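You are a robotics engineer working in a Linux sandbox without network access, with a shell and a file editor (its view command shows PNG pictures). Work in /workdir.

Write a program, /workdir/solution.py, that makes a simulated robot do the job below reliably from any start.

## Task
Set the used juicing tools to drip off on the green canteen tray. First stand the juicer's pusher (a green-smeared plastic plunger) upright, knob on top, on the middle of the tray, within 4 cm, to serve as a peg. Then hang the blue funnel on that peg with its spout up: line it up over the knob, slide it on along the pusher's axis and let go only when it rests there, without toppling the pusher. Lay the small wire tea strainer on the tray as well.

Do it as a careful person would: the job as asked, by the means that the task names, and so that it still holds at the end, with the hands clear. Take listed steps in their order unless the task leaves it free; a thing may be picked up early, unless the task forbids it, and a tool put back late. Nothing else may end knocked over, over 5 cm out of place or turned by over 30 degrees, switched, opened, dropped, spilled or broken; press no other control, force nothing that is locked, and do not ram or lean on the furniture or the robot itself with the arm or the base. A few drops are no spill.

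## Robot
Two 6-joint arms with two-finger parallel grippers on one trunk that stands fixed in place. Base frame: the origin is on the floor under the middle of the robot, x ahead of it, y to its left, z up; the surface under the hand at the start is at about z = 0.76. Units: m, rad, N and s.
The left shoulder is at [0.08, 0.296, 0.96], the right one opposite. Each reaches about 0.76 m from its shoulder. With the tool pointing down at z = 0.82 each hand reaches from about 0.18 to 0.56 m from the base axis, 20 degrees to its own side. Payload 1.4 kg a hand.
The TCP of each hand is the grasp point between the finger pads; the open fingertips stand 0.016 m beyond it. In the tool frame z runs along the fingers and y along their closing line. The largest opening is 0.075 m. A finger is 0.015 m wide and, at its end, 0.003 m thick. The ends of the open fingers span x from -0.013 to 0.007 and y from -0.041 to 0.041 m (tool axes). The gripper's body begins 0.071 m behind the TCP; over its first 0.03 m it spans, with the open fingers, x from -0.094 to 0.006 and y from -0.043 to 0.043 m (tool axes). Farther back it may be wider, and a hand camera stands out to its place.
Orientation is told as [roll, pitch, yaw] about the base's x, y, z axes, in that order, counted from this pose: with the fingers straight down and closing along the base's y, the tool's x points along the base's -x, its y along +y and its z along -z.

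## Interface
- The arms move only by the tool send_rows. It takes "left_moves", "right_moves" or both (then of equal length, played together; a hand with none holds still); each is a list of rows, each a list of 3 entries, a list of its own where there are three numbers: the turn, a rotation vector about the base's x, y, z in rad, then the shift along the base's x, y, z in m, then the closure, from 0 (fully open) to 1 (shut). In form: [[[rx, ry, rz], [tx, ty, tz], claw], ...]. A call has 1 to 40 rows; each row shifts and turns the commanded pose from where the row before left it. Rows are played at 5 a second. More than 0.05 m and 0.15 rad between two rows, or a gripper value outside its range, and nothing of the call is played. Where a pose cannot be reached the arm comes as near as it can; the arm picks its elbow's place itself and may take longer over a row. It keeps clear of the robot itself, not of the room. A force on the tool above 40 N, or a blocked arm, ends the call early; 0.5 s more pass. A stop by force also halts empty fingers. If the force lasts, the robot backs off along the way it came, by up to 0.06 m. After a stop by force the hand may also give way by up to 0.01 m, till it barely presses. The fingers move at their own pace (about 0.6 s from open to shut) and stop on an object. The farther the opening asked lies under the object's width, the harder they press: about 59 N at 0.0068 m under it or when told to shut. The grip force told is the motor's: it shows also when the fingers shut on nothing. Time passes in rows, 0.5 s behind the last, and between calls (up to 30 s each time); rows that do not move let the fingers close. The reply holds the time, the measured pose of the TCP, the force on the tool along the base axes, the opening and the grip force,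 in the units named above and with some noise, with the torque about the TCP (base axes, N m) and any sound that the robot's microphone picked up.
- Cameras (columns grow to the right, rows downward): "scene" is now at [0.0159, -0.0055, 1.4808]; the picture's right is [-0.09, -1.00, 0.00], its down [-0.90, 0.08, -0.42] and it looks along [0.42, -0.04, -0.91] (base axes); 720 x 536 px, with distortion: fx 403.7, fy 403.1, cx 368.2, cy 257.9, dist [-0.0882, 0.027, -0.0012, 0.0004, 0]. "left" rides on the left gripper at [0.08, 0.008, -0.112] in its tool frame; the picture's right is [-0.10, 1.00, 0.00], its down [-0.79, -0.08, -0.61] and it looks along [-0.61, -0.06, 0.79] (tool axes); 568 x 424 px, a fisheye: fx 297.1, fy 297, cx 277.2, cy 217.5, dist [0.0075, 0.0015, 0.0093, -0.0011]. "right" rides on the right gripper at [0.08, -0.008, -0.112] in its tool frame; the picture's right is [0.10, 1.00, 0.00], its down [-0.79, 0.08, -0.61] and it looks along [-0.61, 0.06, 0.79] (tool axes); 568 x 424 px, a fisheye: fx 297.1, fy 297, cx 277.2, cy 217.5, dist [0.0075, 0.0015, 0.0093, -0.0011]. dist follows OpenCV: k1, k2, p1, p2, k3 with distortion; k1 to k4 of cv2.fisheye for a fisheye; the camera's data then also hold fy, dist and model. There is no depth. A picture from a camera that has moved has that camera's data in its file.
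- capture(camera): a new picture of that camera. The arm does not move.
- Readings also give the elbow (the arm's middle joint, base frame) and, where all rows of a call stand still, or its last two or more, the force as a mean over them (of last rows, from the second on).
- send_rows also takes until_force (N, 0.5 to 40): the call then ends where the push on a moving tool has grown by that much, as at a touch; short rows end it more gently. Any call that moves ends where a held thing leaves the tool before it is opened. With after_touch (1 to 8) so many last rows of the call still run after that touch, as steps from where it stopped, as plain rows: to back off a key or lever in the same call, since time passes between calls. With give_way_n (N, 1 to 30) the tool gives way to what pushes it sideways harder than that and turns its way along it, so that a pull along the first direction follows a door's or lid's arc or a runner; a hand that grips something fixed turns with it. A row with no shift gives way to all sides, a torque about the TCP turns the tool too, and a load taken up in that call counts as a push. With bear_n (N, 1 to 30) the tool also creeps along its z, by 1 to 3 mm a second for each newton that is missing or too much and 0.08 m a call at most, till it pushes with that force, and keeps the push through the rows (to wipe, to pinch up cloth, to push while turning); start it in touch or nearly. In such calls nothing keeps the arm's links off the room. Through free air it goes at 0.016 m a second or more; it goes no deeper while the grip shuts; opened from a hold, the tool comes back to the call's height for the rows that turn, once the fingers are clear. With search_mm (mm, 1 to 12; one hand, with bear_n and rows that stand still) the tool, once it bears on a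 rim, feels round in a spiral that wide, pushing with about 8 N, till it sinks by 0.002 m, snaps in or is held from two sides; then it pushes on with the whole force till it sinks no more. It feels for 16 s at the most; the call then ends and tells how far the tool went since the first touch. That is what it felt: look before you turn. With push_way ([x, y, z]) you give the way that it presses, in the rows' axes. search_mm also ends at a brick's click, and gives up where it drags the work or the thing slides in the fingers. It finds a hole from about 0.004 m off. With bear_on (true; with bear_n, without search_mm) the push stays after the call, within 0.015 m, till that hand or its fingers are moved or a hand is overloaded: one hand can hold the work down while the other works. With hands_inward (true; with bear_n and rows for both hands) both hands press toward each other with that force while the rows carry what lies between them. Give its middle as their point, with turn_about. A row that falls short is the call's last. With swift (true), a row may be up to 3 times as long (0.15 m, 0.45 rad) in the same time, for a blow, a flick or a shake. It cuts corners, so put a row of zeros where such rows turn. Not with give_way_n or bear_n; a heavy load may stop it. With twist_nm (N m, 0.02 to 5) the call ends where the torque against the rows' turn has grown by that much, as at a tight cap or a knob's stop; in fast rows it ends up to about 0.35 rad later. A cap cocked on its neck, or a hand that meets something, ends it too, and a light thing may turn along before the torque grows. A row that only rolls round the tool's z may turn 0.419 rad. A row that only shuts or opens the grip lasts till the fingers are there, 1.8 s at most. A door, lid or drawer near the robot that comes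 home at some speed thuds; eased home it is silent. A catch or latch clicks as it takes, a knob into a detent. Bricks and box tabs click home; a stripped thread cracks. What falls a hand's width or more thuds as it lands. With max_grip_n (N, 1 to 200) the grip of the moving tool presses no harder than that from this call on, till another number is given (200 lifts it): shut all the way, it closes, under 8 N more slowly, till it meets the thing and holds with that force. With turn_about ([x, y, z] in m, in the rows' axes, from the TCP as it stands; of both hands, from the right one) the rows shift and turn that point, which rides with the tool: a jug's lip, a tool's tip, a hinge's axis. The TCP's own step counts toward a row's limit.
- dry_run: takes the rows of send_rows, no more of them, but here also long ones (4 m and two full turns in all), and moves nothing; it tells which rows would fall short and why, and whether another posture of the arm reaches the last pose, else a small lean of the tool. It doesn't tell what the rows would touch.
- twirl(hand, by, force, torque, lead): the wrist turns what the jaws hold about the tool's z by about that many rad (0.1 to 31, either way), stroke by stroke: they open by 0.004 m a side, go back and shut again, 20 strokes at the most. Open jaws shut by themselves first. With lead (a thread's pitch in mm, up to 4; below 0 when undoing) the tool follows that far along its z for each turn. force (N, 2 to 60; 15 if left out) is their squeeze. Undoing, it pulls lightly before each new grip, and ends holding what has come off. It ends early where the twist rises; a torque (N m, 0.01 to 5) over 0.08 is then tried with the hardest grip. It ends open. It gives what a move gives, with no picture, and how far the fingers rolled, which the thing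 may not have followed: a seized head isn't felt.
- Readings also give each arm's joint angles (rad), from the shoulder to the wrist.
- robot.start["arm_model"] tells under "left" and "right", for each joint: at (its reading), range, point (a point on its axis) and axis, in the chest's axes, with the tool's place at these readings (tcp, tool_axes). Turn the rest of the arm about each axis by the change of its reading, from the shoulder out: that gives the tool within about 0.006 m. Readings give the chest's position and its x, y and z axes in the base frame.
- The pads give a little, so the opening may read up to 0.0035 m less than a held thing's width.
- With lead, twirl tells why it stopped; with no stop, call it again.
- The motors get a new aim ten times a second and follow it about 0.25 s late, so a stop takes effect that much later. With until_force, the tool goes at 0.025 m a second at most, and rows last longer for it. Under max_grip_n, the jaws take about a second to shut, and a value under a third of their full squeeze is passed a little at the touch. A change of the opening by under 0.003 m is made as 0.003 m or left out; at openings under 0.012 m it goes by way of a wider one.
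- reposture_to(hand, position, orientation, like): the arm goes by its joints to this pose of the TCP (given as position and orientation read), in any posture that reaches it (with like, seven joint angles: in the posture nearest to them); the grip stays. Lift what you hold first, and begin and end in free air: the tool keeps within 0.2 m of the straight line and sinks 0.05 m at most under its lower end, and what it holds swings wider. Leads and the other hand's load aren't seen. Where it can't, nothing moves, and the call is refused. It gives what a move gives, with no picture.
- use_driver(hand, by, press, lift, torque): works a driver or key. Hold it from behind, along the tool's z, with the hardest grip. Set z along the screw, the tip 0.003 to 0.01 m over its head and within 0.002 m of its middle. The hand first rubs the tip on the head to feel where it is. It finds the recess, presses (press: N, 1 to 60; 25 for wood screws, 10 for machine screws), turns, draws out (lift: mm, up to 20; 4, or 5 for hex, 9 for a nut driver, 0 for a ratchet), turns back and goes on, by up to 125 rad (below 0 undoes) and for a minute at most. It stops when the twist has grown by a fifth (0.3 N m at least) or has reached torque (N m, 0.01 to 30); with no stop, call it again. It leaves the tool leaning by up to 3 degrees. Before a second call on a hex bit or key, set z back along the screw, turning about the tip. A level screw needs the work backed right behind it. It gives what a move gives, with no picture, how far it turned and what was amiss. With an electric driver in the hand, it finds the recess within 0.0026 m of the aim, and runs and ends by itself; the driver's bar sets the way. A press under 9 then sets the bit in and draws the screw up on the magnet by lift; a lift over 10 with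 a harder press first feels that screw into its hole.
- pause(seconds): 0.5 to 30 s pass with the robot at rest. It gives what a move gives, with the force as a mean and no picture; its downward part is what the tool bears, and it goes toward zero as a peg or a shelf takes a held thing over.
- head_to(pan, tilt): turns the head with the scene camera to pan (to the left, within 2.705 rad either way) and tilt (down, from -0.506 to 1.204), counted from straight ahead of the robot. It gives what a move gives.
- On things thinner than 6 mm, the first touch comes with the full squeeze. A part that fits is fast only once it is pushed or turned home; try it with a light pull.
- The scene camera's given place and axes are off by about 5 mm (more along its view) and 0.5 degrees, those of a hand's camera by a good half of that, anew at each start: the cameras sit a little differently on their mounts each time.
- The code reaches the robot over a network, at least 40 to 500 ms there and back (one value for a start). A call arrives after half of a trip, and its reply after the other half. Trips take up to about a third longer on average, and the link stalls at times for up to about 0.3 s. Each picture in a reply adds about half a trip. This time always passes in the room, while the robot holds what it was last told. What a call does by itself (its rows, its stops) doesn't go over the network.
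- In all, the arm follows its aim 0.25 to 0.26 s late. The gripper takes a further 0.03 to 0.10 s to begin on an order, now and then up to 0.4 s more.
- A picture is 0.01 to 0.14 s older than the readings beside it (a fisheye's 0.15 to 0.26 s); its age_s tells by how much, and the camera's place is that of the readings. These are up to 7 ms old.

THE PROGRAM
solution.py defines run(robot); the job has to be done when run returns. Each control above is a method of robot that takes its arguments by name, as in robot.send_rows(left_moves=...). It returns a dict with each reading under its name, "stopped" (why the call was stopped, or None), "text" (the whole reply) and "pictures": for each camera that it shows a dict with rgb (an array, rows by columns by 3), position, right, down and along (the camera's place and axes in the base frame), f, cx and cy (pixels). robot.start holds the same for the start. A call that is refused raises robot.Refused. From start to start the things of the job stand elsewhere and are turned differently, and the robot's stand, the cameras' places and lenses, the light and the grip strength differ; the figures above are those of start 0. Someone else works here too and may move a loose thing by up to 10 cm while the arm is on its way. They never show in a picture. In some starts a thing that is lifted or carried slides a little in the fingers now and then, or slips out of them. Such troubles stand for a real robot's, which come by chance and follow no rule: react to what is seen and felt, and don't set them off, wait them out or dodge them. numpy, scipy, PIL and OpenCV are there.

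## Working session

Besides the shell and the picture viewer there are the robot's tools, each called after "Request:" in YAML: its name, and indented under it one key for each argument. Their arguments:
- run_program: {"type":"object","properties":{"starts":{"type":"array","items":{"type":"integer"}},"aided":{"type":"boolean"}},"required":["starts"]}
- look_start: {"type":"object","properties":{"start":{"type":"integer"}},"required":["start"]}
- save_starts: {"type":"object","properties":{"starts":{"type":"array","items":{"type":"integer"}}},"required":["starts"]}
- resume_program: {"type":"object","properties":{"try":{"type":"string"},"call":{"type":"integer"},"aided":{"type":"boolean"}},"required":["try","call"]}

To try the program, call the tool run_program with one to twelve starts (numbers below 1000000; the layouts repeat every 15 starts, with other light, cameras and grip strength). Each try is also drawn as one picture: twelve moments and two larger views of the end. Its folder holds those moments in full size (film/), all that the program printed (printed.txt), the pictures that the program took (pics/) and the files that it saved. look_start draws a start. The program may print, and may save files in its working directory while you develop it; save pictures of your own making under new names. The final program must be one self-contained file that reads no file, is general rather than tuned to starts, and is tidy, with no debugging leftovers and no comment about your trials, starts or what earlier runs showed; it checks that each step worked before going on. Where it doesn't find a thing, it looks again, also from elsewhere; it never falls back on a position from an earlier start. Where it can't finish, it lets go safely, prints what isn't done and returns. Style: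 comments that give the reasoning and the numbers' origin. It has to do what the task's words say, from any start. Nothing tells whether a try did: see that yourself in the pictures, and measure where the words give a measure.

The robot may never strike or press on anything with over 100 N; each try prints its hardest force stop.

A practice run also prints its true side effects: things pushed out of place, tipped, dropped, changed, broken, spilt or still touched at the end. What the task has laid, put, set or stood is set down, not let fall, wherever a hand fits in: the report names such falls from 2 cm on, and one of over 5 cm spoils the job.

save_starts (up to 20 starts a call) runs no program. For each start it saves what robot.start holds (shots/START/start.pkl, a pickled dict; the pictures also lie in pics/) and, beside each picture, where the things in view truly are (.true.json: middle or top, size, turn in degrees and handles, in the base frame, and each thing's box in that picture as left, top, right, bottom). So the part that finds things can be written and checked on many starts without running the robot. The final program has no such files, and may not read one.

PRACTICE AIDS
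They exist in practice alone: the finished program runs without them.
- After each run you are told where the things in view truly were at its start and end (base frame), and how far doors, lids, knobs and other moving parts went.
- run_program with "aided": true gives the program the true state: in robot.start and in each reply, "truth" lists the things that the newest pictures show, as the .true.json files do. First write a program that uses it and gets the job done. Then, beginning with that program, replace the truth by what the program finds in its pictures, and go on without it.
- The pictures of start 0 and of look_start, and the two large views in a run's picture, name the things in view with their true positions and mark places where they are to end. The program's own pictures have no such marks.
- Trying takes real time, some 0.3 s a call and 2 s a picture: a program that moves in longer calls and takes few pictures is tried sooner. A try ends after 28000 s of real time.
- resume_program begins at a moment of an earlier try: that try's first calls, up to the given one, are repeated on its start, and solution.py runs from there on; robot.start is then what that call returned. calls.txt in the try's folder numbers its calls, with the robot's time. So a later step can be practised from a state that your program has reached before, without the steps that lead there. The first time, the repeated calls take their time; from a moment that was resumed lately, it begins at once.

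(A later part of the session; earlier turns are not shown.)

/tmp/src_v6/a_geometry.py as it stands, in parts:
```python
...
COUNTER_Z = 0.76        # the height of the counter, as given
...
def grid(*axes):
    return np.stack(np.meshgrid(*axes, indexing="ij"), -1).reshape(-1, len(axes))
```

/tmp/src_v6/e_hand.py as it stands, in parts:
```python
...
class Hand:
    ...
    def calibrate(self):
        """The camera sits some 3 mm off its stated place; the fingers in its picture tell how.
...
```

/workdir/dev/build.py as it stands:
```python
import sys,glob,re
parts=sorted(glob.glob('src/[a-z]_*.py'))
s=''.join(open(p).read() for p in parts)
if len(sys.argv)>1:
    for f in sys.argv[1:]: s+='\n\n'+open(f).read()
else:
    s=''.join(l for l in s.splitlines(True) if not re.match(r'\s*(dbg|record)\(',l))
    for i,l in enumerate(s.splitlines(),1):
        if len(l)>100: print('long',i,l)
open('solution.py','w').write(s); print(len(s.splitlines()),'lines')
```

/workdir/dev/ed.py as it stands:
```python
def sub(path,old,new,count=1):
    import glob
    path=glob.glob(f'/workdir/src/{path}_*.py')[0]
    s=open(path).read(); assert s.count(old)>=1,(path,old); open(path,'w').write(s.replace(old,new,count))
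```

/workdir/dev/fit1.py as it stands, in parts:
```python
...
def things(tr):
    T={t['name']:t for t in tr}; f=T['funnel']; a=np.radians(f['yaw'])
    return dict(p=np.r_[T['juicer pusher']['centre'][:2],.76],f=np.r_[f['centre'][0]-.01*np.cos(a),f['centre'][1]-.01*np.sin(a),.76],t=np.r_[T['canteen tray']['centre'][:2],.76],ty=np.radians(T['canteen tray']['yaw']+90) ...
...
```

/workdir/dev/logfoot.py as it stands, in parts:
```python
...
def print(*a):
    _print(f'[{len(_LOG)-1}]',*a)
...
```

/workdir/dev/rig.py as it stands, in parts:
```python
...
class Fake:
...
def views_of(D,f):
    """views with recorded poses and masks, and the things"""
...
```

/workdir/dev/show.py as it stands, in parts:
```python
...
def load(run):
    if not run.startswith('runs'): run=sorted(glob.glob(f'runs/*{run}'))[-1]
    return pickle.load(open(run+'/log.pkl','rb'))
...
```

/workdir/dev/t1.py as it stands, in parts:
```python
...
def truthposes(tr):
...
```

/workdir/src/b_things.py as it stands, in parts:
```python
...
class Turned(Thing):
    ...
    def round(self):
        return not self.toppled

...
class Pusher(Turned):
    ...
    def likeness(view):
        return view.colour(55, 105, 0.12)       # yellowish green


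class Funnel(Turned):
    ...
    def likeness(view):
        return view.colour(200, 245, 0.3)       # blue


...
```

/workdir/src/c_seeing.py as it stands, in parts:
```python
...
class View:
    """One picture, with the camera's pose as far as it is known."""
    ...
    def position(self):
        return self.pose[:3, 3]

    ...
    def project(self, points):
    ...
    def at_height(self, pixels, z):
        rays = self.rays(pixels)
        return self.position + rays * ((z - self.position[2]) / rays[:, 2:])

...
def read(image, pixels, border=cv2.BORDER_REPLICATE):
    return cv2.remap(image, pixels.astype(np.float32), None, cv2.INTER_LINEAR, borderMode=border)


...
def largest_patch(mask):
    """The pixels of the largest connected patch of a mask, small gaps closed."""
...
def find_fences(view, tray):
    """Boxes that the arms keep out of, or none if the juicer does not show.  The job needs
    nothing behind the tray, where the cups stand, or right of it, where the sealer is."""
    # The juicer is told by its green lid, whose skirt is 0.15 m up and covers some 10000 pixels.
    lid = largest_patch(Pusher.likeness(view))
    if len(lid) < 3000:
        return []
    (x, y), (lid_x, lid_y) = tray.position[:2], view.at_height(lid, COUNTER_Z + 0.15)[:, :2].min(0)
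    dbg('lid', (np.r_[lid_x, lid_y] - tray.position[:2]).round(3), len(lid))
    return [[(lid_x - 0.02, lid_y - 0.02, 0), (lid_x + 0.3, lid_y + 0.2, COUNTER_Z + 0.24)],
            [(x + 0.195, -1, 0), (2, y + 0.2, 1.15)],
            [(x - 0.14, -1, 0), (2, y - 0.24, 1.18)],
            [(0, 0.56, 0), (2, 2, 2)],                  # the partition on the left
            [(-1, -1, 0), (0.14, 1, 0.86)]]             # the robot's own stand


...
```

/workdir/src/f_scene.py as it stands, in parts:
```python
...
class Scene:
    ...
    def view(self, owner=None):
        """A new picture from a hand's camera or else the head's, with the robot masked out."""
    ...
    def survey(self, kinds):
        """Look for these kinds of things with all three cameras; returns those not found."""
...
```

```bash
cd /workdir && cat dev/rig.py && cat dev/logfoot.py && ls runs | head -100 | tr '\n' ' ' && ls shots | wc -l && cat dev/t21.py
```

```text
"""offline rig: rebuilds views of recorded fits"""
import pickle,sys,glob,time
exec(open('dev/show.py').read().split("if __name__=='__main__':\n    D=load")[0])
for f in sorted(glob.glob('src/[d-z]_*.py')): exec(open(f).read())
def dbg(*a): pass
def record(*a): pass
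class Fake:
    def __init__(s,D):
        s.D=D; s.start=dict(D['log'][0][2]); s.start['pictures']={k:pic(D,0,k)[1] for k in s.start['pictures']}; s.calls={}
    def at(s,f):
        s.calls={pic(s.D,v['call'])[0]:v['call'] for v in f['views']}
    def capture(s,camera):
        return dict(pictures={camera:pic(s.D,s.calls[camera])[1]})
KIND={'pusher':Pusher,'funnel':Funnel,'strainer':Strainer,'tray':Tray}
def opening(D,call,side):
    while side+'_grip_width' not in D['log'][call][2]: call-=1
    return D['log'][call][2][side+'_grip_width']
def views_of(D,f):
    """views with recorded poses and masks, and the things"""
    job=Job(Fake(D)); job.robot.at(f); job.things.update({KIND[n]:KIND[n](p) for n,p in f['things'].items()}); out={}
    for h in job.hands:
        pose,h.reading,h.aim=f['hands'][h.side]; h.error=inv(h.reading)@pose; h.opening=opening(D,f['call'],h.side)
    for v in f['views']:
        k,p=pic(D,v['call']); V=View(p); V.pose=v['pose']; V.call=v['call']
        out[k]=job.scene.prepare(V,next((h for h in job.hands if h.side==k),None))
    return job,out
# ---- practice logging
import pickle as _pk, traceback as _tb
_LOG=[]; _EV=[]
def _pack(rep):
    r=dict(rep)
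    if r.get('pictures'):
        r['pictures']={k:dict(v,rgb=cv2.imencode('.png',v['rgb'],[cv2.IMWRITE_PNG_COMPRESSION,1])[1]) for k,v in r['pictures'].items()}
    return r
class _Spy:
    def __init__(s,robot):
        s._r=robot; s.start=robot.start; s.Refused=robot.Refused; _LOG.append(('start',{},_pack(robot.start)))
    def __getattr__(s,n):
        f=getattr(s._r,n)
        def g(**kw):
            rep=f(**kw); _LOG.append((n,kw,_pack(rep))); return rep
        return g
_print=print
def print(*a):
    _print(f'[{len(_LOG)-1}]',*a)
def dbg(*a):
    _EV.append((len(_LOG)-1,' '.join(str(x) for x in a)))
_FITS=[]
_vinit=View.__init__
def _vi(self,picture):
    _vinit(self,picture); self.call=len(_LOG)-1
View.__init__=_vi
def record(tag,views,things,hands=()):
    _FITS.append(dict(tag=tag,call=len(_LOG)-1,things={t.name:t.pose.copy() for t in things},
        hands={h.side:(h.pose,h.reading,h.aim) for h in hands},
        views=[dict(call=v.call,pose=v.pose.copy(),out={t.name:v.outline(t)[1].astype(np.float32) for t in things},
                    sup={t.name:round(v.support(t),2) for t in things}) for v in views]))
_run=run
def run(robot):
    try: _run(_Spy(robot))
    except Exception: _print(_tb.format_exc()[-1500:])
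    finally:
        _pk.dump(dict(log=_LOG,ev=_EV,fits=_FITS),open('log.pkl','wb'))

def _support(self, thing):
    """The share of the contour in view that lies on an edge."""
    points, edges, normals, weight = self.find_edges(thing, 3)
    miss = ((self.project(placed(thing.pose, points)) - edges) * normals).sum(1)
    return np.sum((np.abs(miss) < 1.1) & (weight > 0.25)) / max(len(points), 40)
View.support=_support
002_start7 003_start11 003_start3 004_start3 005_start0 005_start1 005_start11 005_start2 005_start4 005_start5 006_start1 006_start10 006_start11 006_start12 006_start13 006_start14 006_start6 006_start7 006_start8 006_start9 007_start15 007_start16 007_start17 007_start18 007_start19 007_start20 007_start21 007_start22 007_start23 007_start24 007_start25 007_start26 008_start27 008_start28 008_start29 008_start30 008_start31 008_start32 008_start33 008_start34 008_start35 008_start36 008_start37 008_start38 009_start28 009_start37 009_start39 009_start40 009_start41 009_start42 009_start43 009_start44 009_start45 009_start46 009_start47 009_start48 010_start49 010_start50 010_start51 010_start52 010_start53 010_start54 011_start55 011_start56 011_start57 011_start58 011_start59 011_start60 011_start61 011_start62 012_start63 012_start64 012_start65 012_start66 012_start67 012_start68 012_start69 012_start70 012_start71 012_start72 012_start73 012_start74 013_start75 013_start76 013_start77 013_start78 013_start79 013_start80 013_start81 013_start82 013_start83 013_start84 013_start85 013_start86 014_start75 115
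"""t21.py GLOB: replay strainer watches; how steady is the grip site in the frame of the readings?"""
exec(open('dev/rig.py').read())
import os
if os.environ.get('V'): exec(open(os.environ['V']).read())
Fake.Refused=Exception
import pickle
cache='/tmp/t21.pkl'
if not os.path.exists(cache):
    out=[]
    for run in sorted(glob.glob('runs/00[789]*')+glob.glob('runs/01*')):
        D=load(run); F=D['fits']
        for i,f in enumerate(F):
            if f['tag']=='watch strainer' and F[i-1]['tag']=='survey':
                W=[]
                for g in F[i:]:
                    if g['tag']!='watch strainer': break
                    W.append(g)
                if len(W)<3: continue
                side=pic(D,W[0]['views'][0]['call'])[0]; s=F[i-1]
                v=[v for v in s['views'] if pic(D,v['call'])[0]==side][0]
                T=tr(D,s['call'])
                if 'strainer' not in T or T['strainer']['tilt']>5: continue
                out.append(dict(name=run[5:]+':%d'%s['call'],side=side,things=s['things'],hand=s['hands'][side],mount=inv(s['hands'][side][0])@v['pose'],
                   start=dict(D['log'][0][2],pictures={side:pic(D,0,side)[1]}),W=[(pic(D,g['views'][0]['call'])[1],opening(D,g['call'],side)) for g in W]))
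    pickle.dump(out,open(cache,'wb'))
cases=pickle.load(open(cache,'rb')); res=[]
class R:
    def capture(s,camera): return dict(pictures={camera:s.p})
for c in cases:
    r=R(); r.start=c['start']; h=Hand(r,c['side']); h.mount=c['mount']; h.error=inv(c['hand'][1])@c['hand'][0]
    sc=Scene(r,[h]); sc.things.update({KIND[n]:KIND[n](p) for n,p in c['things'].items()}); s=sc.things[Strainer]
    P=[];M=[]
    def dbg(*a):
        if a[0]=='match': M.append(a[1])
    try:
        for r.p,h.opening in c['W']:
            sc.watch(h,s); P.append(placed(h.reading@inv(h.pose)@s.pose@s.plane,[.068,0,0]))
    except Setback as e: print(c['name'],e); continue
    P=np.array(P)*1e3; d=P-np.median(P,0); res.append((np.abs(d[:,2]).max(),norm(d[:,:2],axis=1).max(),np.mean(M),min(M),P[-1,2]-P[0,2]))
    if '-v' in sys.argv: print(c['name'],c['side'][0],M,'z',P[:,2].round(1),'xy',norm(d[:,:2],axis=1).round(1))
res=np.array(res); print(len(res),'z dev mean/p90/max',res[:,0].mean().round(2),np.percentile(res[:,0],90).round(2),res[:,0].max().round(2),'xy',res[:,1].mean().round(2),np.percentile(res[:,1],90).round(2),res[:,1].max().round(2),'match',res[:,2].mean().round(3),res[:,3].min(),'drift',res[:,4].mean().round(2))
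```

```bash
cd /workdir && cat > dev/t23.py <<'EOF'
"""share of clipped pixels and mean brightness for all saved starts, per camera"""
import glob,cv2,numpy as np
rows=[]
for d in sorted(glob.glob('shots/*'))+sorted(glob.glob('runs/*')):
    r=[]
    for cam in ('scene','left','right'):
        f=sorted(glob.glob(d+f'/pics/*{cam}.png'))
        if not f: r+=[np.nan]*2; continue
        im=cv2.imread(f[0]); top=im.max(2); u=top>0
        r+=[(top[u]>=250).mean(), np.median(top[u])]
    rows.append((d,r))
A=np.array([r for _,r in rows])
for i,cam in enumerate(('scene','left','right')):
    print(cam,'clip pct',np.nanpercentile(A[:,2*i],[50,90,97,100]).round(3),'median',np.nanpercentile(A[:,2*i+1],[0,3,50,90,97,100]))
    o=np.argsort(-np.nan_to_num(A[:,2*i]))[:5]; print([(rows[k][0],round(A[k,2*i],2),A[k,2*i+1]) for k in o])
EOF
python3 dev/t23.py; ls runs/013_start75 runs/013_start75/pics | head -20
```

```text
scene clip pct [0.03  0.065 0.087 0.305] median [ 88.    98.27 118.   135.   143.   202.  ]
[('shots/9', np.float64(0.3), np.float64(202.0)), ('runs/006_start9', np.float64(0.3), np.float64(202.0)), ('runs/010_start50', np.float64(0.12), np.float64(130.0)), ('shots/1093', np.float64(0.1), np.float64(157.0)), ('runs/010_start49', np.float64(0.09), np.float64(154.0))]
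left clip pct [0.002 0.014 0.02  0.036] median [ 71.    76.27  93.   106.   110.   138.  ]
[('shots/12', np.float64(0.04), np.float64(138.0)), ('runs/006_start12', np.float64(0.04), np.float64(138.0)), ('shots/1004', np.float64(0.02), np.float64(99.0)), ('shots/7', np.float64(0.02), np.float64(106.0)), ('runs/006_start7', np.float64(0.02), np.float64(106.0))]
right clip pct [0.002 0.008 0.013 0.019] median [ 76.    86.   103.   117.   122.73 137.  ]
[('runs/011_start62', np.float64(0.02), np.float64(137.0)), ('shots/1080', np.float64(0.02), np.float64(112.0)), ('shots/1051', np.float64(0.02), np.float64(120.0)), ('runs/013_start76', np.float64(0.02), np.float64(113.0)), ('shots/1006', np.float64(0.01), np.float64(113.0))]
runs/013_start75:
calls.txt
film
film.png
pics
printed.txt
solution.py

runs/013_start75/pics:
000_left.json
000_left.png
000_right.json
000_right.png
000_scene.json
000_scene.png
002_left.json
002_left.png
005_right.json
005_right.png
008_scene.json
```

```bash
cd /workdir && cat > dev/t22.py <<'EOF'
"""t22.py GLOB CAST[@cam]... : first survey under made-up casts and exposures"""
exec(open('dev/rig.py').read())
import os
Fake.Refused=Exception
GAINS=dict(none=(1,1,1),blue=(.95,1.37,1.58),orange=(1.3,1.0,.72),bright=(1.9,1.9,1.9),b17=(1.7,1.7,1.7),dark=(.5,.5,.5),green=(.95,1.06,.95),pink=(1.05,.95,1.05))
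_v=View.__init__
def vi(s,p):
    on = not CAM or (CAM=='head')==(p['model']!='fisheye')
    _v(s,dict(p,rgb=np.clip(p['rgb']*np.array(G if on else 1),0,255).astype(np.uint8)))
View.__init__=vi
def dbg(*a):
    if a[0]=='lid': print('lid',*a[1:],end=' ')
for run in sorted(glob.glob('runs/'+sys.argv[1])):
    D=load(run)
    for name in sys.argv[2:]:
        G=GAINS[name.split('@')[0]]; CAM=(name.split('@')+[''])[1]; f=D['fits'][0]; job,V=views_of(D,f); job.things.clear()
        for h in job.hands: h.error=np.eye(4); h.calibrate()
        print(run[5:],name,end=' ')
        miss=job.scene.survey([Funnel,Pusher,Strainer]); T=truthposes(D['log'][f['call']][2]['truth'])
        print('MISSING' if miss else '',*[k.name for k in miss],' '.join(f"{t.name[0]}{(1e3*(t.position-T[t.name][:3,3])).round(0)}" for t in job.things.values() if t.name in T))
EOF
(timeout 500 python3 dev/t22.py '006_start9' none 2>&1 | tail -5) & (timeout 550 python3 dev/t22.py '012_*' b17@head 2>&1 | tail -20); wait
```

```text
006_start9 none lid [-0.056  0.432] 11393  t[ 5. -0. -0.] f[ 4. -0.  0.] p[ 5. -0.  0.] s[ 3. -2.  0.]
012_start63 b17@head lid [-0.062  0.438] 8987  f[ 6. -3.  0.] p[ 7. -4.  0.] s[ 7. -3. -0.]
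012_start64 b17@head lid [-0.055  0.437] 8301  f[6. 6. 0.] p[5. 6. 0.] s[5. 5. 0.]
012_start65 b17@head lid [-0.055  0.436] 7198  f[-2.  0.  0.] p[-3.  1.  0.] s[-2. -1. -0.]
012_start66 b17@head lid [-0.047  0.435] 9158  f[10.  5.  0.] p[10.  0. -0.] s[14.  8.  0.]
012_start67 b17@head lid [-0.053  0.432] 8385  t[3. 7. 0.] f[1. 7. 0.] p[3. 8. 0.] s[ 1.  6. -0.]
012_start68 b17@head lid [-0.053  0.434] 8523  t[4. 1. 0.] f[6. 1. 0.] p[ 6. -0. -0.] s[ 5. -0. -0.]
012_start69 b17@head lid [-0.057  0.434] 10649  t[-2.  3.  0.] f[-4.  3.  0.] p[-3.  3.  0.] s[-4.  2.  0.]
012_start70 b17@head lid [-0.031  0.433] 8362  f[-6.  6.  0.] p[-7.  9.  0.] s[-5.  4. -0.]
012_start71 b17@head lid [-0.05   0.434] 8264  f[7. 4. 0.] p[8. 2. 0.] s[ 7.  5. -0.]
012_start72 b17@head lid [-0.052  0.437] 12157  f[-9.  3.  0.] p[-9.  3.  0.] s[-9.  3.  0.]
012_start73 b17@head lid [-0.046  0.433] 13307  f[ 5.  2. -0.] p[ 4. -0. -0.] s[ 4.  4. -0.]
012_start74 b17@head lid [-0.053  0.433] 11184 MISSING strainer f[4. 0. 0.] p[4. 1. 0.]
```

View /workdir/shots/9/pics/000_scene.png

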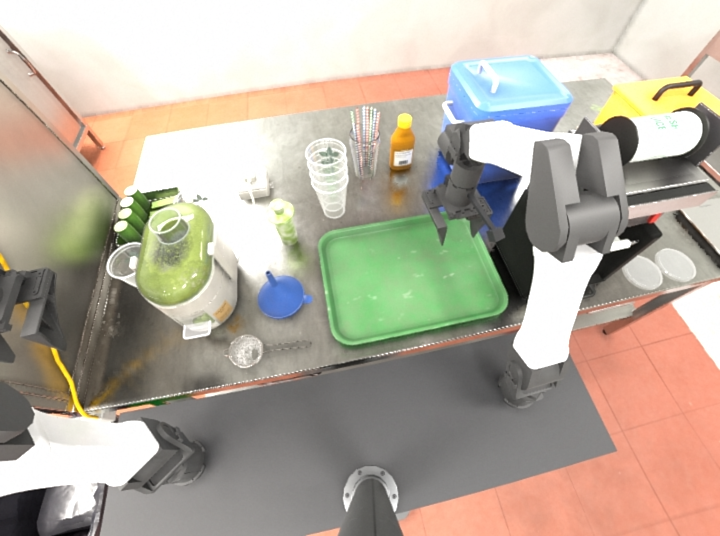

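```bash
cd /workdir && (timeout 550 python3 dev/t22.py '012_*' bright@head > /tmp/a.txt 2>&1) & (cd /workdir; timeout 550 python3 dev/t22.py '012_*' b17@hands > /tmp/b.txt 2>&1); wait; cat /tmp/a.txt /tmp/b.txt
```

```text
012_start63 bright@head lid [-0.062 -0.041] 13716 MISSING strainer f[11. -5.  0.] p[14. -3.  0.]
012_start64 bright@head lid [-0.055  0.437] 8044  f[13.  7.  0.] p[13.  7.  0.] s[12.  5.  0.]
012_start65 bright@head lid [-0.057  0.436] 6978 MISSING strainer f[8. 1. 0.] p[9. 3. 0.]
012_start66 bright@head lid [-0.05   0.418] 10689 MISSING strainer f[15.  3.  0.] p[18.  3. -0.]
012_start67 bright@head lid [-0.053  0.432] 8450  t[4. 7. 0.] f[2. 7. 0.] p[4. 8. 0.] s[ 2.  6. -0.]
012_start68 bright@head lid [-0.055  0.434] 8213 MISSING strainer t[12.  2. -0.] f[12.  2.  0.] p[13.  1. -0.]
012_start69 bright@head lid [-0.059  0.434] 10481  t[1. 4. 0.] f[1. 4. 0.] p[1. 4. 0.] s[1. 4. 0.]
012_start70 bright@head lid [-0.028  0.434] 7964 MISSING strainer f[-8.  5.  0.] p[-10.   9.   0.]
012_start71 bright@head lid [-0.578  0.254] 11697  f[12.  4.  0.] p[13.  3.  0.] s[11.  5. -0.]
012_start72 bright@head lid [-0.052  0.437] 12359  f[-9.  3.  0.] p[-8.  3.  0.] s[-9.  3.  0.]
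012_start73 bright@head lid [-0.045  0.433] 13044  f[ 2.  2. -0.] p[ 1. -0. -0.] s[ 2.  5. -0.]
012_start74 bright@head lid [-0.054  0.434] 10972 MISSING strainer f[9. 1. 0.] p[10.  2.  0.]
012_start63 b17@hands lid [-0.057  0.438] 9184  f[ 2. -1.  0.] p[ 5. -2.  0.] s[ 2. -1.  0.]
012_start64 b17@hands lid [-0.053  0.437] 8376  f[3. 6. 0.] p[3. 6. 0.] s[2. 5. 0.]
012_start65 b17@hands lid [-0.055  0.436] 6979  f[-2.  1.  0.] p[-2.  2.  0.] s[-3.  0. -0.]
012_start66 b17@hands lid [-0.045  0.434] 9448  f[4. 5. 0.] p[4. 3. 0.] s[6. 7. 0.]
012_start67 b17@hands lid [-0.052  0.432] 8081  t[1. 8. 0.] f[-0.  8.  0.] p[1. 8. 0.] s[-0.  6. -0.]
012_start68 b17@hands lid [-0.052  0.434] 11443  t[ 3. -0.  0.] f[3. 0. 0.] p[ 4. -0.  0.] s[ 3. -1. -0.]
012_start69 b17@hands lid [-0.057  0.434] 10588  t[-2.  4.  0.] f[-3.  4.  0.] p[-2.  5.  0.] s[-4.  4.  0.]
012_start70 b17@hands lid [-0.031  0.433] 8651  f[-5.  5.  0.] p[-6.  9.  0.] s[-4.  4. -0.]
012_start71 b17@hands lid [-0.048  0.434] 8340  f[5. 4. 0.] p[5. 2. 0.] s[ 4.  5. -0.]
012_start72 b17@hands lid [-0.051  0.437] 12138  f[-11.   3.   0.] p[-10.   3.   0.] s[-10.   3.  -0.]
012_start73 b17@hands lid [-0.045  0.433] 13357 MISSING strainer f[-1.  1. -0.] p[-1.  0.  0.]
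012_start74 b17@hands lid [-0.053  0.433] 11113 MISSING strainer f[3. 0. 0.] p[3. 1. 0.]
```

```bash
cd /workdir && cp -r src /tmp/src_v7 && python3 - <<'EOF'
exec(open('/workdir/dev/ed.py').read())
sub('c', '''    # The juicer is told by its green lid, whose skirt is 0.15 m up and covers some 10000 pixels.
    lid = largest_patch(Pusher.likeness(view))
    if len(lid) < 3000:
        return []
    (x, y), (lid_x, lid_y) = tray.position[:2], view.at_height(lid, COUNTER_Z + 0.15)[:, :2].min(0)
''', '''    # The juicer stands left of the tray and is told by its green lid, whose skirt is 0.15 m up.
    # It is sought only there, since tray and floor take on that green where they are overexposed.
    (x, y), skirt, region = tray.position[:2], COUNTER_Z + 0.15, np.zeros_like(view.usable)
    corners = view.project(grid([0.25, 0.9], [y + 0.3, y + 0.8], [skirt]))
    cv2.fillConvexPoly(region, cv2.convexHull(corners.astype(np.int32)), 1)
    lid = largest_patch(Pusher.likeness(view) * region)
    if len(lid) < 3000:         # it covers some 10000 pixels
        return []
    lid_x, lid_y = view.at_height(lid, skirt)[:, :2].min(0)
''')
EOF
(timeout 570 python3 dev/t22.py '012_*' bright@head none > /tmp/a.txt 2>&1) & (cd /workdir; timeout 570 python3 dev/t22.py '00[79]_*' none > /tmp/b.txt 2>&1); wait; cat /tmp/a.txt /tmp/b.txt
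```

```text
012_start63 bright@head lid [-0.062  0.437] 8378 MISSING strainer f[11. -5.  0.] p[14. -3.  0.]
012_start63 none lid [-0.057  0.438] 8759  f[ 4. -3.  0.] p[ 4. -3.  0.] s[ 4. -2. -0.]
012_start64 bright@head lid [-0.055  0.437] 7435  f[13.  7.  0.] p[13.  7.  0.] s[12.  5.  0.]
012_start64 none lid [-0.053  0.437] 7947  f[3. 6. 0.] p[3. 6. 0.] s[2. 4. 0.]
012_start65 bright@head lid [-0.057  0.436] 6661 MISSING strainer f[8. 1. 0.] p[9. 3. 0.]
012_start65 none lid [-0.055  0.436] 6826  f[-2.  1.  0.] p[-2.  2.  0.] s[-2. -0. -0.]
012_start66 bright@head lid [-0.05   0.436] 8566 MISSING strainer f[15.  3.  0.] p[18.  3. -0.]
012_start66 none lid [-0.045  0.434] 9072  f[4. 5. 0.] p[ 4.  3. -0.] s[6. 7. 0.]
012_start67 bright@head lid [-0.053  0.432] 8045  t[4. 7. 0.] f[2. 7. 0.] p[4. 8. 0.] s[ 2.  6. -0.]
012_start67 none lid [-0.052  0.432] 7678  t[0. 7. 0.] f[-1.  7.  0.] p[1. 7. 0.] s[-1.  5. -0.]
012_start68 bright@head lid [-0.055  0.434] 8213 MISSING strainer t[12.  2. -0.] f[12.  2.  0.] p[13.  1. -0.]
012_start68 none lid [-0.052  0.434] 10976  t[ 3. -0.  0.] f[ 3. -0.  0.] p[ 3. -1. -0.] s[ 3. -2. -0.]
012_start69 bright@head lid [-0.059  0.434] 9735  t[1. 4. 0.] f[1. 4. 0.] p[1. 4. 0.] s[1. 4. 0.]
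012_start69 none lid [-0.057  0.434] 10060  t[-2.  3.  0.] f[-3.  3.  0.] p[-3.  4.  0.] s[-4.  3.  0.]
012_start70 bright@head lid [-0.028  0.434] 7492 MISSING strainer f[-8.  5.  0.] p[-10.   9.   0.]
012_start70 none lid [-0.031  0.433] 8288  f[-5.  6.  0.] p[-6. 10.  0.] s[-4.  5. -0.]
012_start71 bright@head lid [-0.051  0.434] 7498  f[12.  4.  0.] p[13.  3.  0.] s[11.  5. -0.]
012_start71 none lid [-0.048  0.434] 7879  f[5. 3. 0.] p[5. 2. 0.] s[4. 4. 0.]
012_start72 bright@head lid [-0.052  0.437] 11337  f[-9.  3.  0.] p[-8.  3.  0.] s[-9.  3.  0.]
012_start72 none lid [-0.051  0.437] 11324  f[-10.   3.   0.] p[-10.   3.   0.] s[-10.   3.   0.]
012_start73 bright@head lid [-0.045  0.433] 12063  f[ 2.  2. -0.] p[ 1. -0. -0.] s[ 2.  5. -0.]
012_start73 none lid [-0.045  0.433] 12585  f[ 3.  2. -0.] p[ 2. -0. -0.] s[ 3.  4. -0.]
012_start74 bright@head lid [-0.054  0.434] 10309 MISSING strainer f[9. 1. 0.] p[10.  2.  0.]
012_start74 none lid [-0.053  0.433] 10568 MISSING strainer f[ 4. -0.  0.] p[4. 1. 0.]
007_start15 none lid [-0.054  0.432] 7953  f[-2.  3.  0.] p[-2.  3.  0.] s[-3.  2.  0.]
007_start16 none lid [-0.052  0.434] 9176  f[ 4. -1.  0.] p[ 3. -1.  0.] s[ 4. -2. -0.]
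007_start17 none lid [-0.049  0.436] 9083  f[-3. 10.  0.] p[-4. 10.  0.] s[-3.  9.  0.]
007_start18 none lid [-0.049  0.431] 9497  f[-8.  1.  0.] p[-8.  1.  0.] s[-8.  1.  0.]
007_start19 none lid [-0.053  0.437] 7367  f[1. 5. 0.] p[1. 5. 0.] s[0. 3. 0.]
007_start20 none lid [-0.048  0.435] 7084  f[11. -1.  0.] p[10. -3.  0.] s[10. -1. -0.]
007_start21 none lid [-0.053  0.433] 8999  f[-4.  8.  0.] p[-4. 10. -0.] s[-3.  8.  0.]
007_start22 none lid [-0.052  0.436] 11847  t[4. 2. 0.] f[5. 2. 0.] p[6. 1. 0.] s[ 5.  3. -0.]
007_start23 none lid [-0.051  0.429] 10172  t[ 3.  5. -0.] f[4. 6. 0.] p[ 4.  5. -0.] s[ 3.  5. -0.]
007_start24 none lid [-0.055  0.435] 9414  t[-4.  8.  0.] f[-4.  9.  0.] p[-3.  8.  0.] s[-5.  7.  0.]
007_start25 none lid [-0.026  0.432] 10563  f[-1. -0.  0.] p[-2. -1.  0.] s[-1.  1. -0.]
007_start26 none lid [-0.051  0.435] 9585  f[3. 1. 0.] p[3. 0. 0.] s[ 3.  1. -0.]
009_start28 none lid [-0.05   0.431] 12670  f[-4.  0.  0.] p[-4. -0.  0.] s[-4.  1. -0.]
009_start37 none lid [-0.055  0.434] 14494  t[-2.  4.  0.] f[-2.  4.  0.] p[-1.  4. -0.] s[-2.  4. -0.]
009_start39 none lid [-0.052  0.435] 8017  t[ 4. -0.  0.] f[ 4. -0.  0.] p[ 5. -0.  0.] s[ 4. -1.  0.]
009_start40 none lid [-0.023  0.442] 7753  f[-1. -8.  0.] p[-2. -8.  0.] s[-1. -7. -0.]
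009_start41 none lid [-0.053  0.436] 12301  f[-6.  4.  0.] p[-6.  4.  0.] s[-6.  3.  0.]
009_start42 none lid [-0.05   0.435] 10639  f[-8.  7.  0.] p[-8.  7.  0.] s[-8.  7.  0.]
009_start43 none lid [-0.054  0.436] 8108  f[1. 3. 0.] p[1. 3. 0.] s[1. 2. 0.]
009_start44 none lid [-0.051  0.434] 10677 MISSING strainer f[-0.  4.  0.] p[-1.  5.  0.]
009_start45 none lid [-0.052  0.439] 7829  f[13.  4.  0.] p[13.  4.  0.] s[12.  4.  0.]
009_start46 none lid [-0.051  0.43 ] 7482  f[8. 0. 0.] p[ 7. -1.  0.] s[8. 1. 0.]
009_start47 none lid [-0.051  0.435] 7109  f[2. 5. 0.] p[2. 5. 0.] s[3. 2. 0.]
009_start48 none lid [-0.052  0.44 ] 8961  f[-7. -0.  0.] p[-7.  1.  0.] s[-6. -1. -0.]
```

```bash
cd /workdir && python3 dev/build.py && grep -n "dbg\|record(\|truth\|open(" solution.py; python3 -m pyflakes solution.py 2>/dev/null; python3 -c "import ast;ast.parse(open('solution.py').read())"; cp solution.py /tmp/solution_015.py
```

```text
1492 lines
```

Request:
run_program:
  starts: [87,88,89,90,91,92,93,94,95,96,97,98]

```text
start 87: the program ran to its end; ended at 246 s after 164 calls; force stops 0; side effects: none; picture: runs/020_start87/film.png
truly, at the start (base frame, m): juicer pusher middle [0.612, 0.13, 0.833], turned -139.0 degrees; serving tray top [0.49, -0.19, 0.764], turned -90.0 degrees; funnel middle [0.47, 0.12, 0.822], turned -90.0 degrees; tea strainer middle [0.351, 0.199, 0.784], turned -87.0 degrees; pulp lump middle [0.455, 0.321, 0.792], turned 99.0 degrees; pulp lump middle [0.458, 0.301, 0.795], turned 160.0 degrees; pulp box middle [0.456, 0.317, 0.805], turned -90.0 degrees; pulp lump middle [0.459, 0.3, 0.779], turned -39.0 degrees; pulp lump middle [0.458, 0.329, 0.78], turned -89.0 degrees; canteen tray middle [0.49, -0.19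, 0.771], turned -90.0 degrees; pulp lump middle [0.487, 0.329, 0.797], turned -149.0 degrees; pulp lump middle [0.488, 0.299, 0.789], turned -108.0 degrees; pulp lump middle [0.487, 0.333, 0.782], turned 10.0 degrees; right juicer latch middle [0.539, 0.233, 0.89], turned to 0.0 degrees (shut 0.0, open 28.0); left juicer latch middle [0.539, 0.401, 0.89], turned to 0.0 degrees (shut 0.0, open 28.0); juicer lid middle [0.562, 0.317, 0.947], turned -90.0 degrees
truly, at the end (base frame, m): juicer pusher middle [0.491, -0.194, 0.837], turned 152.0 degrees; serving tray top [0.49, -0.19, 0.764], turned -90.0 degrees; funnel middle [0.49, -0.204, 0.914], turned -90.0 degrees; tea strainer middle [0.465, -0.055, 0.788], turned -1.0 degrees; juicer lid middle [0.562, 0.317, 0.947], turned -90.0 degrees; yellow power lead middle [0.495, 0.58, 1.003]; left juicer latch middle [0.539, 0.401, 0.89], turned to 0.0 degrees (shut 0.0, open 28.0); pulp lump middle [0.455, 0.321, 0.792], turned 99.0 degrees; pulp lump middle [0.458, 0.301, 0.795], turned 160.0 degrees; pulp box middle [0.456, 0.317, 0.805], turned -90.0 degrees; pulp lump middle [0.458, 0.329, 0.78], turned -89.0 degrees; right juicer latch middle [0.539, 0.233, 0.89], turned to 0.0 degrees (shut 0.0, open 28.0); pulp lump middle [0.487, 0.333, 0.782], turned 10.0 degrees; pulp lump middle [0.486, 0.302, 0.778], turned 62.0 degrees; juicer strainer middle [0.59, 0.311, 0.889], turned -90.0 degrees; film roll middle [0.456, -0.562, 1.152], turned to -0.0 degrees (shut 0.0, open 360.0)
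truly, parts that move: right juicer latch turns from 0 (shut) to 28 (open) degrees: 0 at the start, 0 to 0 on the way, 0 at the end; left juicer latch turns from 0 (shut) to 28 (open) degrees: 0 at the start, 0 to 0 on the way, 0 at the end; sealer drawer slides from 0 (shut) to 125 (open) mm: 0 at the start, 0 to 0 on the way, 0 at the end; sealer power switch turns from -10 (shut) to 10 (open) degrees: -10 at the start, -10 to -10 on the way, -10 at the end; film roll turns from 0 (shut) to 360 (open) degrees: -0 at the start, -0 to -0 on the way, -0 at the end; sealer plate slides from 0 (shut) to 26 (open) mm: -0 at the start, -0 to -0 on the way, -0 at the end; golden syrup bottle flip lid turns from 0 (shut) to 150 (open) degrees: -0 at the start, -0 to -0 on the way, -0 at the end; tool drawer slides from 0 (shut) to 340 (open) mm: 0 at the start, 0 to 0 on the way, 0 at the end
Done: all three tools are on the tray.

start 88: the program ran to its end; ended at 274 s after 185 calls; force stops 0; side effects: none; picture: runs/020_start88/film.png
truly, at the start (base frame, m): juicer pusher middle [0.619, 0.134, 0.833], turned -117.0 degrees; serving tray top [0.44, -0.14, 0.764], turned -90.0 degrees; funnel middle [0.459, 0.184, 0.822], turned -112.0 degrees; tea strainer middle [0.3, 0.21, 0.784], turned -90.0 degrees; pulp lump middle [0.405, 0.371, 0.792], turned 99.0 degrees; pulp box middle [0.406, 0.367, 0.805], turned -90.0 degrees; right juicer latch middle [0.489, 0.283, 0.89], turned to 0.0 degrees (shut 0.0, open 28.0); pulp lump middle [0.408, 0.379, 0.78], turned -89.0 degrees; canteen tray middle [0.44, -0.14, 0.771], turned -90.0 degrees; sealer drawer middle [0.366, -0.512, 0.822], slid to 0.0 (shut 0.0, open 0.125); cup sealer middle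 [0.402, -0.507, 0.97], turned -90.0 degrees; juicer lid middle [0.512, 0.367, 0.947], turned -90.0 degrees; juicer middle [0.534, 0.367, 0.835], turned -90.0 degrees; juicer strainer middle [0.54, 0.361, 0.889], turned -90.0 degrees; tool drawer middle [0.438, 0.2, 0.647], slid to 0.0 (shut 0.0, open 0.34); plastic cup middle [0.541, 0.504, 0.823], turned 110.0 degrees
truly, at the end (base frame, m): juicer pusher middle [0.442, -0.148, 0.837], turned -157.0 degrees; serving tray top [0.44, -0.14, 0.764], turned -90.0 degrees; funnel middle [0.432, -0.145, 0.914], turned 167.0 degrees; tea strainer middle [0.416, -0.006, 0.788], turned -1.0 degrees; juicer lid middle [0.512, 0.367, 0.947], turned -90.0 degrees; right juicer latch middle [0.489, 0.283, 0.89], turned to 0.0 degrees (shut 0.0, open 28.0); pulp lump middle [0.408, 0.351, 0.795], turned 160.0 degrees; left juicer latch middle [0.489, 0.451, 0.89], turned to 0.0 degrees (shut 0.0, open 28.0); pulp lump middle [0.405, 0.371, 0.792], turned 99.0 degrees; pulp box middle [0.406, 0.367, 0.805], turned -90.0 degrees; pulp lump middle [0.409, 0.35, 0.779], turned -39.0 degrees; film roll middle [0.406, -0.512, 1.152], turned to -0.0 degrees (shut 0.0, open 360.0); pulp lump middle [0.408, 0.379, 0.78], turned -89.0 degrees; sealer plate middle [0.391, -0.512, 0.944], slid to -0.0 (shut 0.0, open 0.026); cup sealer middle [0.402, -0.507, 0.97], turned -90.0 degrees; juicer strainer middle [0.54, 0.361, 0.889], turned -90.0 degrees
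truly, parts that move: right juicer latch turns from 0 (shut) to 28 (open) degrees: 0 at the start, 0 to 0 on the way, 0 at the end; sealer drawer slides from 0 (shut) to 125 (open) mm: 0 at the start, 0 to 0 on the way, 0 at the end; tool drawer slides from 0 (shut) to 340 (open) mm: 0 at the start, 0 to 0 on the way, 0 at the end; left juicer latch turns from 0 (shut) to 28 (open) degrees: 0 at the start, 0 to 0 on the way, 0 at the end; sealer power switch turns from -10 (shut) to 10 (open) degrees: -10 at the start, -10 to -10 on the way, -10 at the end; film roll turns from 0 (shut) to 360 (open) degrees: -0 at the start, -0 to -0 on the way, -0 at the end; sealer plate slides from 0 (shut) to 26 (open) mm: -0 at the start, -0 to -0 on the way, -0 at the end; golden syrup bottle flip lid turns from 0 (shut) to 150 (open) degrees: -0 at the start, -0 to -0 on the way, -0 at the end
Done: all three tools are on the tray.

start 89: the program ran to its end; ended at 257 s after 179 calls; force stops 0; side effects: none; picture: runs/020_start89/film.png
truly, at the start (base frame, m): juicer pusher middle [0.648, 0.19, 0.833], turned 89.0 degrees; serving tray top [0.39, -0.14, 0.764], turned -90.0 degrees; funnel middle [0.407, 0.171, 0.822], turned 19.0 degrees; tea strainer middle [0.229, 0.336, 0.784], turned 93.0 degrees; canteen tray middle [0.39, -0.14, 0.771], turned -90.0 degrees; pulp lump middle [0.355, 0.371, 0.792], turned 99.0 degrees; pulp box middle [0.356, 0.367, 0.805], turned -90.0 degrees; cup sealer middle [0.352, -0.507, 0.97], turned -90.0 degrees; pulp lump middle [0.358, 0.351, 0.795], turned 160.0 degrees; left juicer latch middle [0.439, 0.451, 0.89], turned to 0.0 degrees (shut 0.0, open 28.0); sealer drawer middle [0.316, -0.512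, 0.822], slid to 0.0 (shut 0.0, open 0.125); yellow power lead middle [0.395, 0.63, 1.003]; plastic cup middle [0.491, 0.504, 0.823], turned 110.0 degrees; juicer lid middle [0.462, 0.367, 0.947], turned -90.0 degrees; juicer middle [0.484, 0.367, 0.835], turned -90.0 degrees; juicer strainer middle [0.49, 0.361, 0.889], turned -90.0 degrees
truly, at the end (base frame, m): juicer pusher middle [0.393, -0.145, 0.837], turned 39.0 degrees; serving tray top [0.39, -0.14, 0.764], turned -90.0 degrees; funnel middle [0.4, -0.151, 0.914], turned -41.0 degrees; tea strainer middle [0.355, -0.01, 0.788], turned -150.0 degrees; juicer lid middle [0.462, 0.367, 0.947], turned -90.0 degrees; right juicer latch middle [0.439, 0.283, 0.89], turned to 0.0 degrees (shut 0.0, open 28.0); left juicer latch middle [0.439, 0.451, 0.89], turned to 0.0 degrees (shut 0.0, open 28.0); pulp lump middle [0.358, 0.351, 0.795], turned 160.0 degrees; pulp box middle [0.356, 0.367, 0.805], turned -90.0 degrees; pulp lump middle [0.355, 0.371, 0.792], turned 99.0 degrees; juicer strainer middle [0.49, 0.361, 0.889], turned -90.0 degrees; film roll middle [0.356, -0.512, 1.152], turned to -0.0 degrees (shut 0.0, open 360.0); pulp lump middle [0.358, 0.379, 0.78], turned -89.0 degrees; yellow power lead middle [0.395, 0.63, 1.003]; cup sealer middle [0.352, -0.507, 0.97], turned -90.0 degrees; sealer plate middle [0.341, -0.512, 0.944], slid to -0.0 (shut 0.0, open 0.026)
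truly, parts that move: left juicer latch turns from 0 (shut) to 28 (open) degrees: 0 at the start, 0 to 0 on the way, 0 at the end; sealer drawer slides from 0 (shut) to 125 (open) mm: 0 at the start, 0 to 0 on the way, 0 at the end; right juicer latch turns from 0 (shut) to 28 (open) degrees: 0 at the start, 0 to 0 on the way, 0 at the end; film roll turns from 0 (shut) to 360 (open) degrees: -0 at the start, -0 to -0 on the way, -0 at the end; sealer plate slides from 0 (shut) to 26 (open) mm: -0 at the start, -0 to -0 on the way, -0 at the end; sealer power switch turns from -10 (shut) to 10 (open) degrees: -10 at the start, -10 to -10 on the way, -10 at the end; tool drawer slides from 0 (shut) to 340 (open) mm: 0 at the start, 0 to 0 on the way, 0 at the end; golden syrup bottle flip lid turns from 0 (shut) to 150 (open) degrees: -0 at the start, -0 to -0 on the way, -0 at the end
Done: all three tools are on the tray.

start 90: the program ran to its end; ended at 298 s after 187 calls; force stops 0; side effects: none; picture: runs/020_start90/film.png
truly, at the start (base frame, m): juicer pusher middle [0.542, 0.148, 0.833], turned -156.0 degrees; serving tray top [0.39, -0.14, 0.764], turned -90.0 degrees; funnel middle [0.37, 0.17, 0.822], turned -90.0 degrees; tea strainer middle [0.243, 0.203, 0.784], turned 95.0 degrees; canteen tray middle [0.39, -0.14, 0.771], turned -90.0 degrees; cup sealer middle [0.352, -0.507, 0.97], turned -90.0 degrees; yellow power lead middle [0.395, 0.63, 1.003]; sealer drawer middle [0.316, -0.512, 0.822], slid to 0.0 (shut 0.0, open 0.125); left juicer latch middle [0.439, 0.451, 0.89], turned to 0.0 degrees (shut 0.0, open 28.0); juicer lid middle [0.462, 0.367, 0.947], turned -90.0 degrees; pulp lump middle [0.355,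 0.371, 0.792], turned 99.0 degrees; pulp box middle [0.356, 0.367, 0.805], turned -90.0 degrees; pulp lump middle [0.358, 0.351, 0.795], turned 160.0 degrees; pulp lump middle [0.358, 0.379, 0.78], turned -89.0 degrees; right juicer latch middle [0.439, 0.283, 0.89], turned to 0.0 degrees (shut 0.0, open 28.0); juicer strainer middle [0.49, 0.361, 0.889], turned -90.0 degrees
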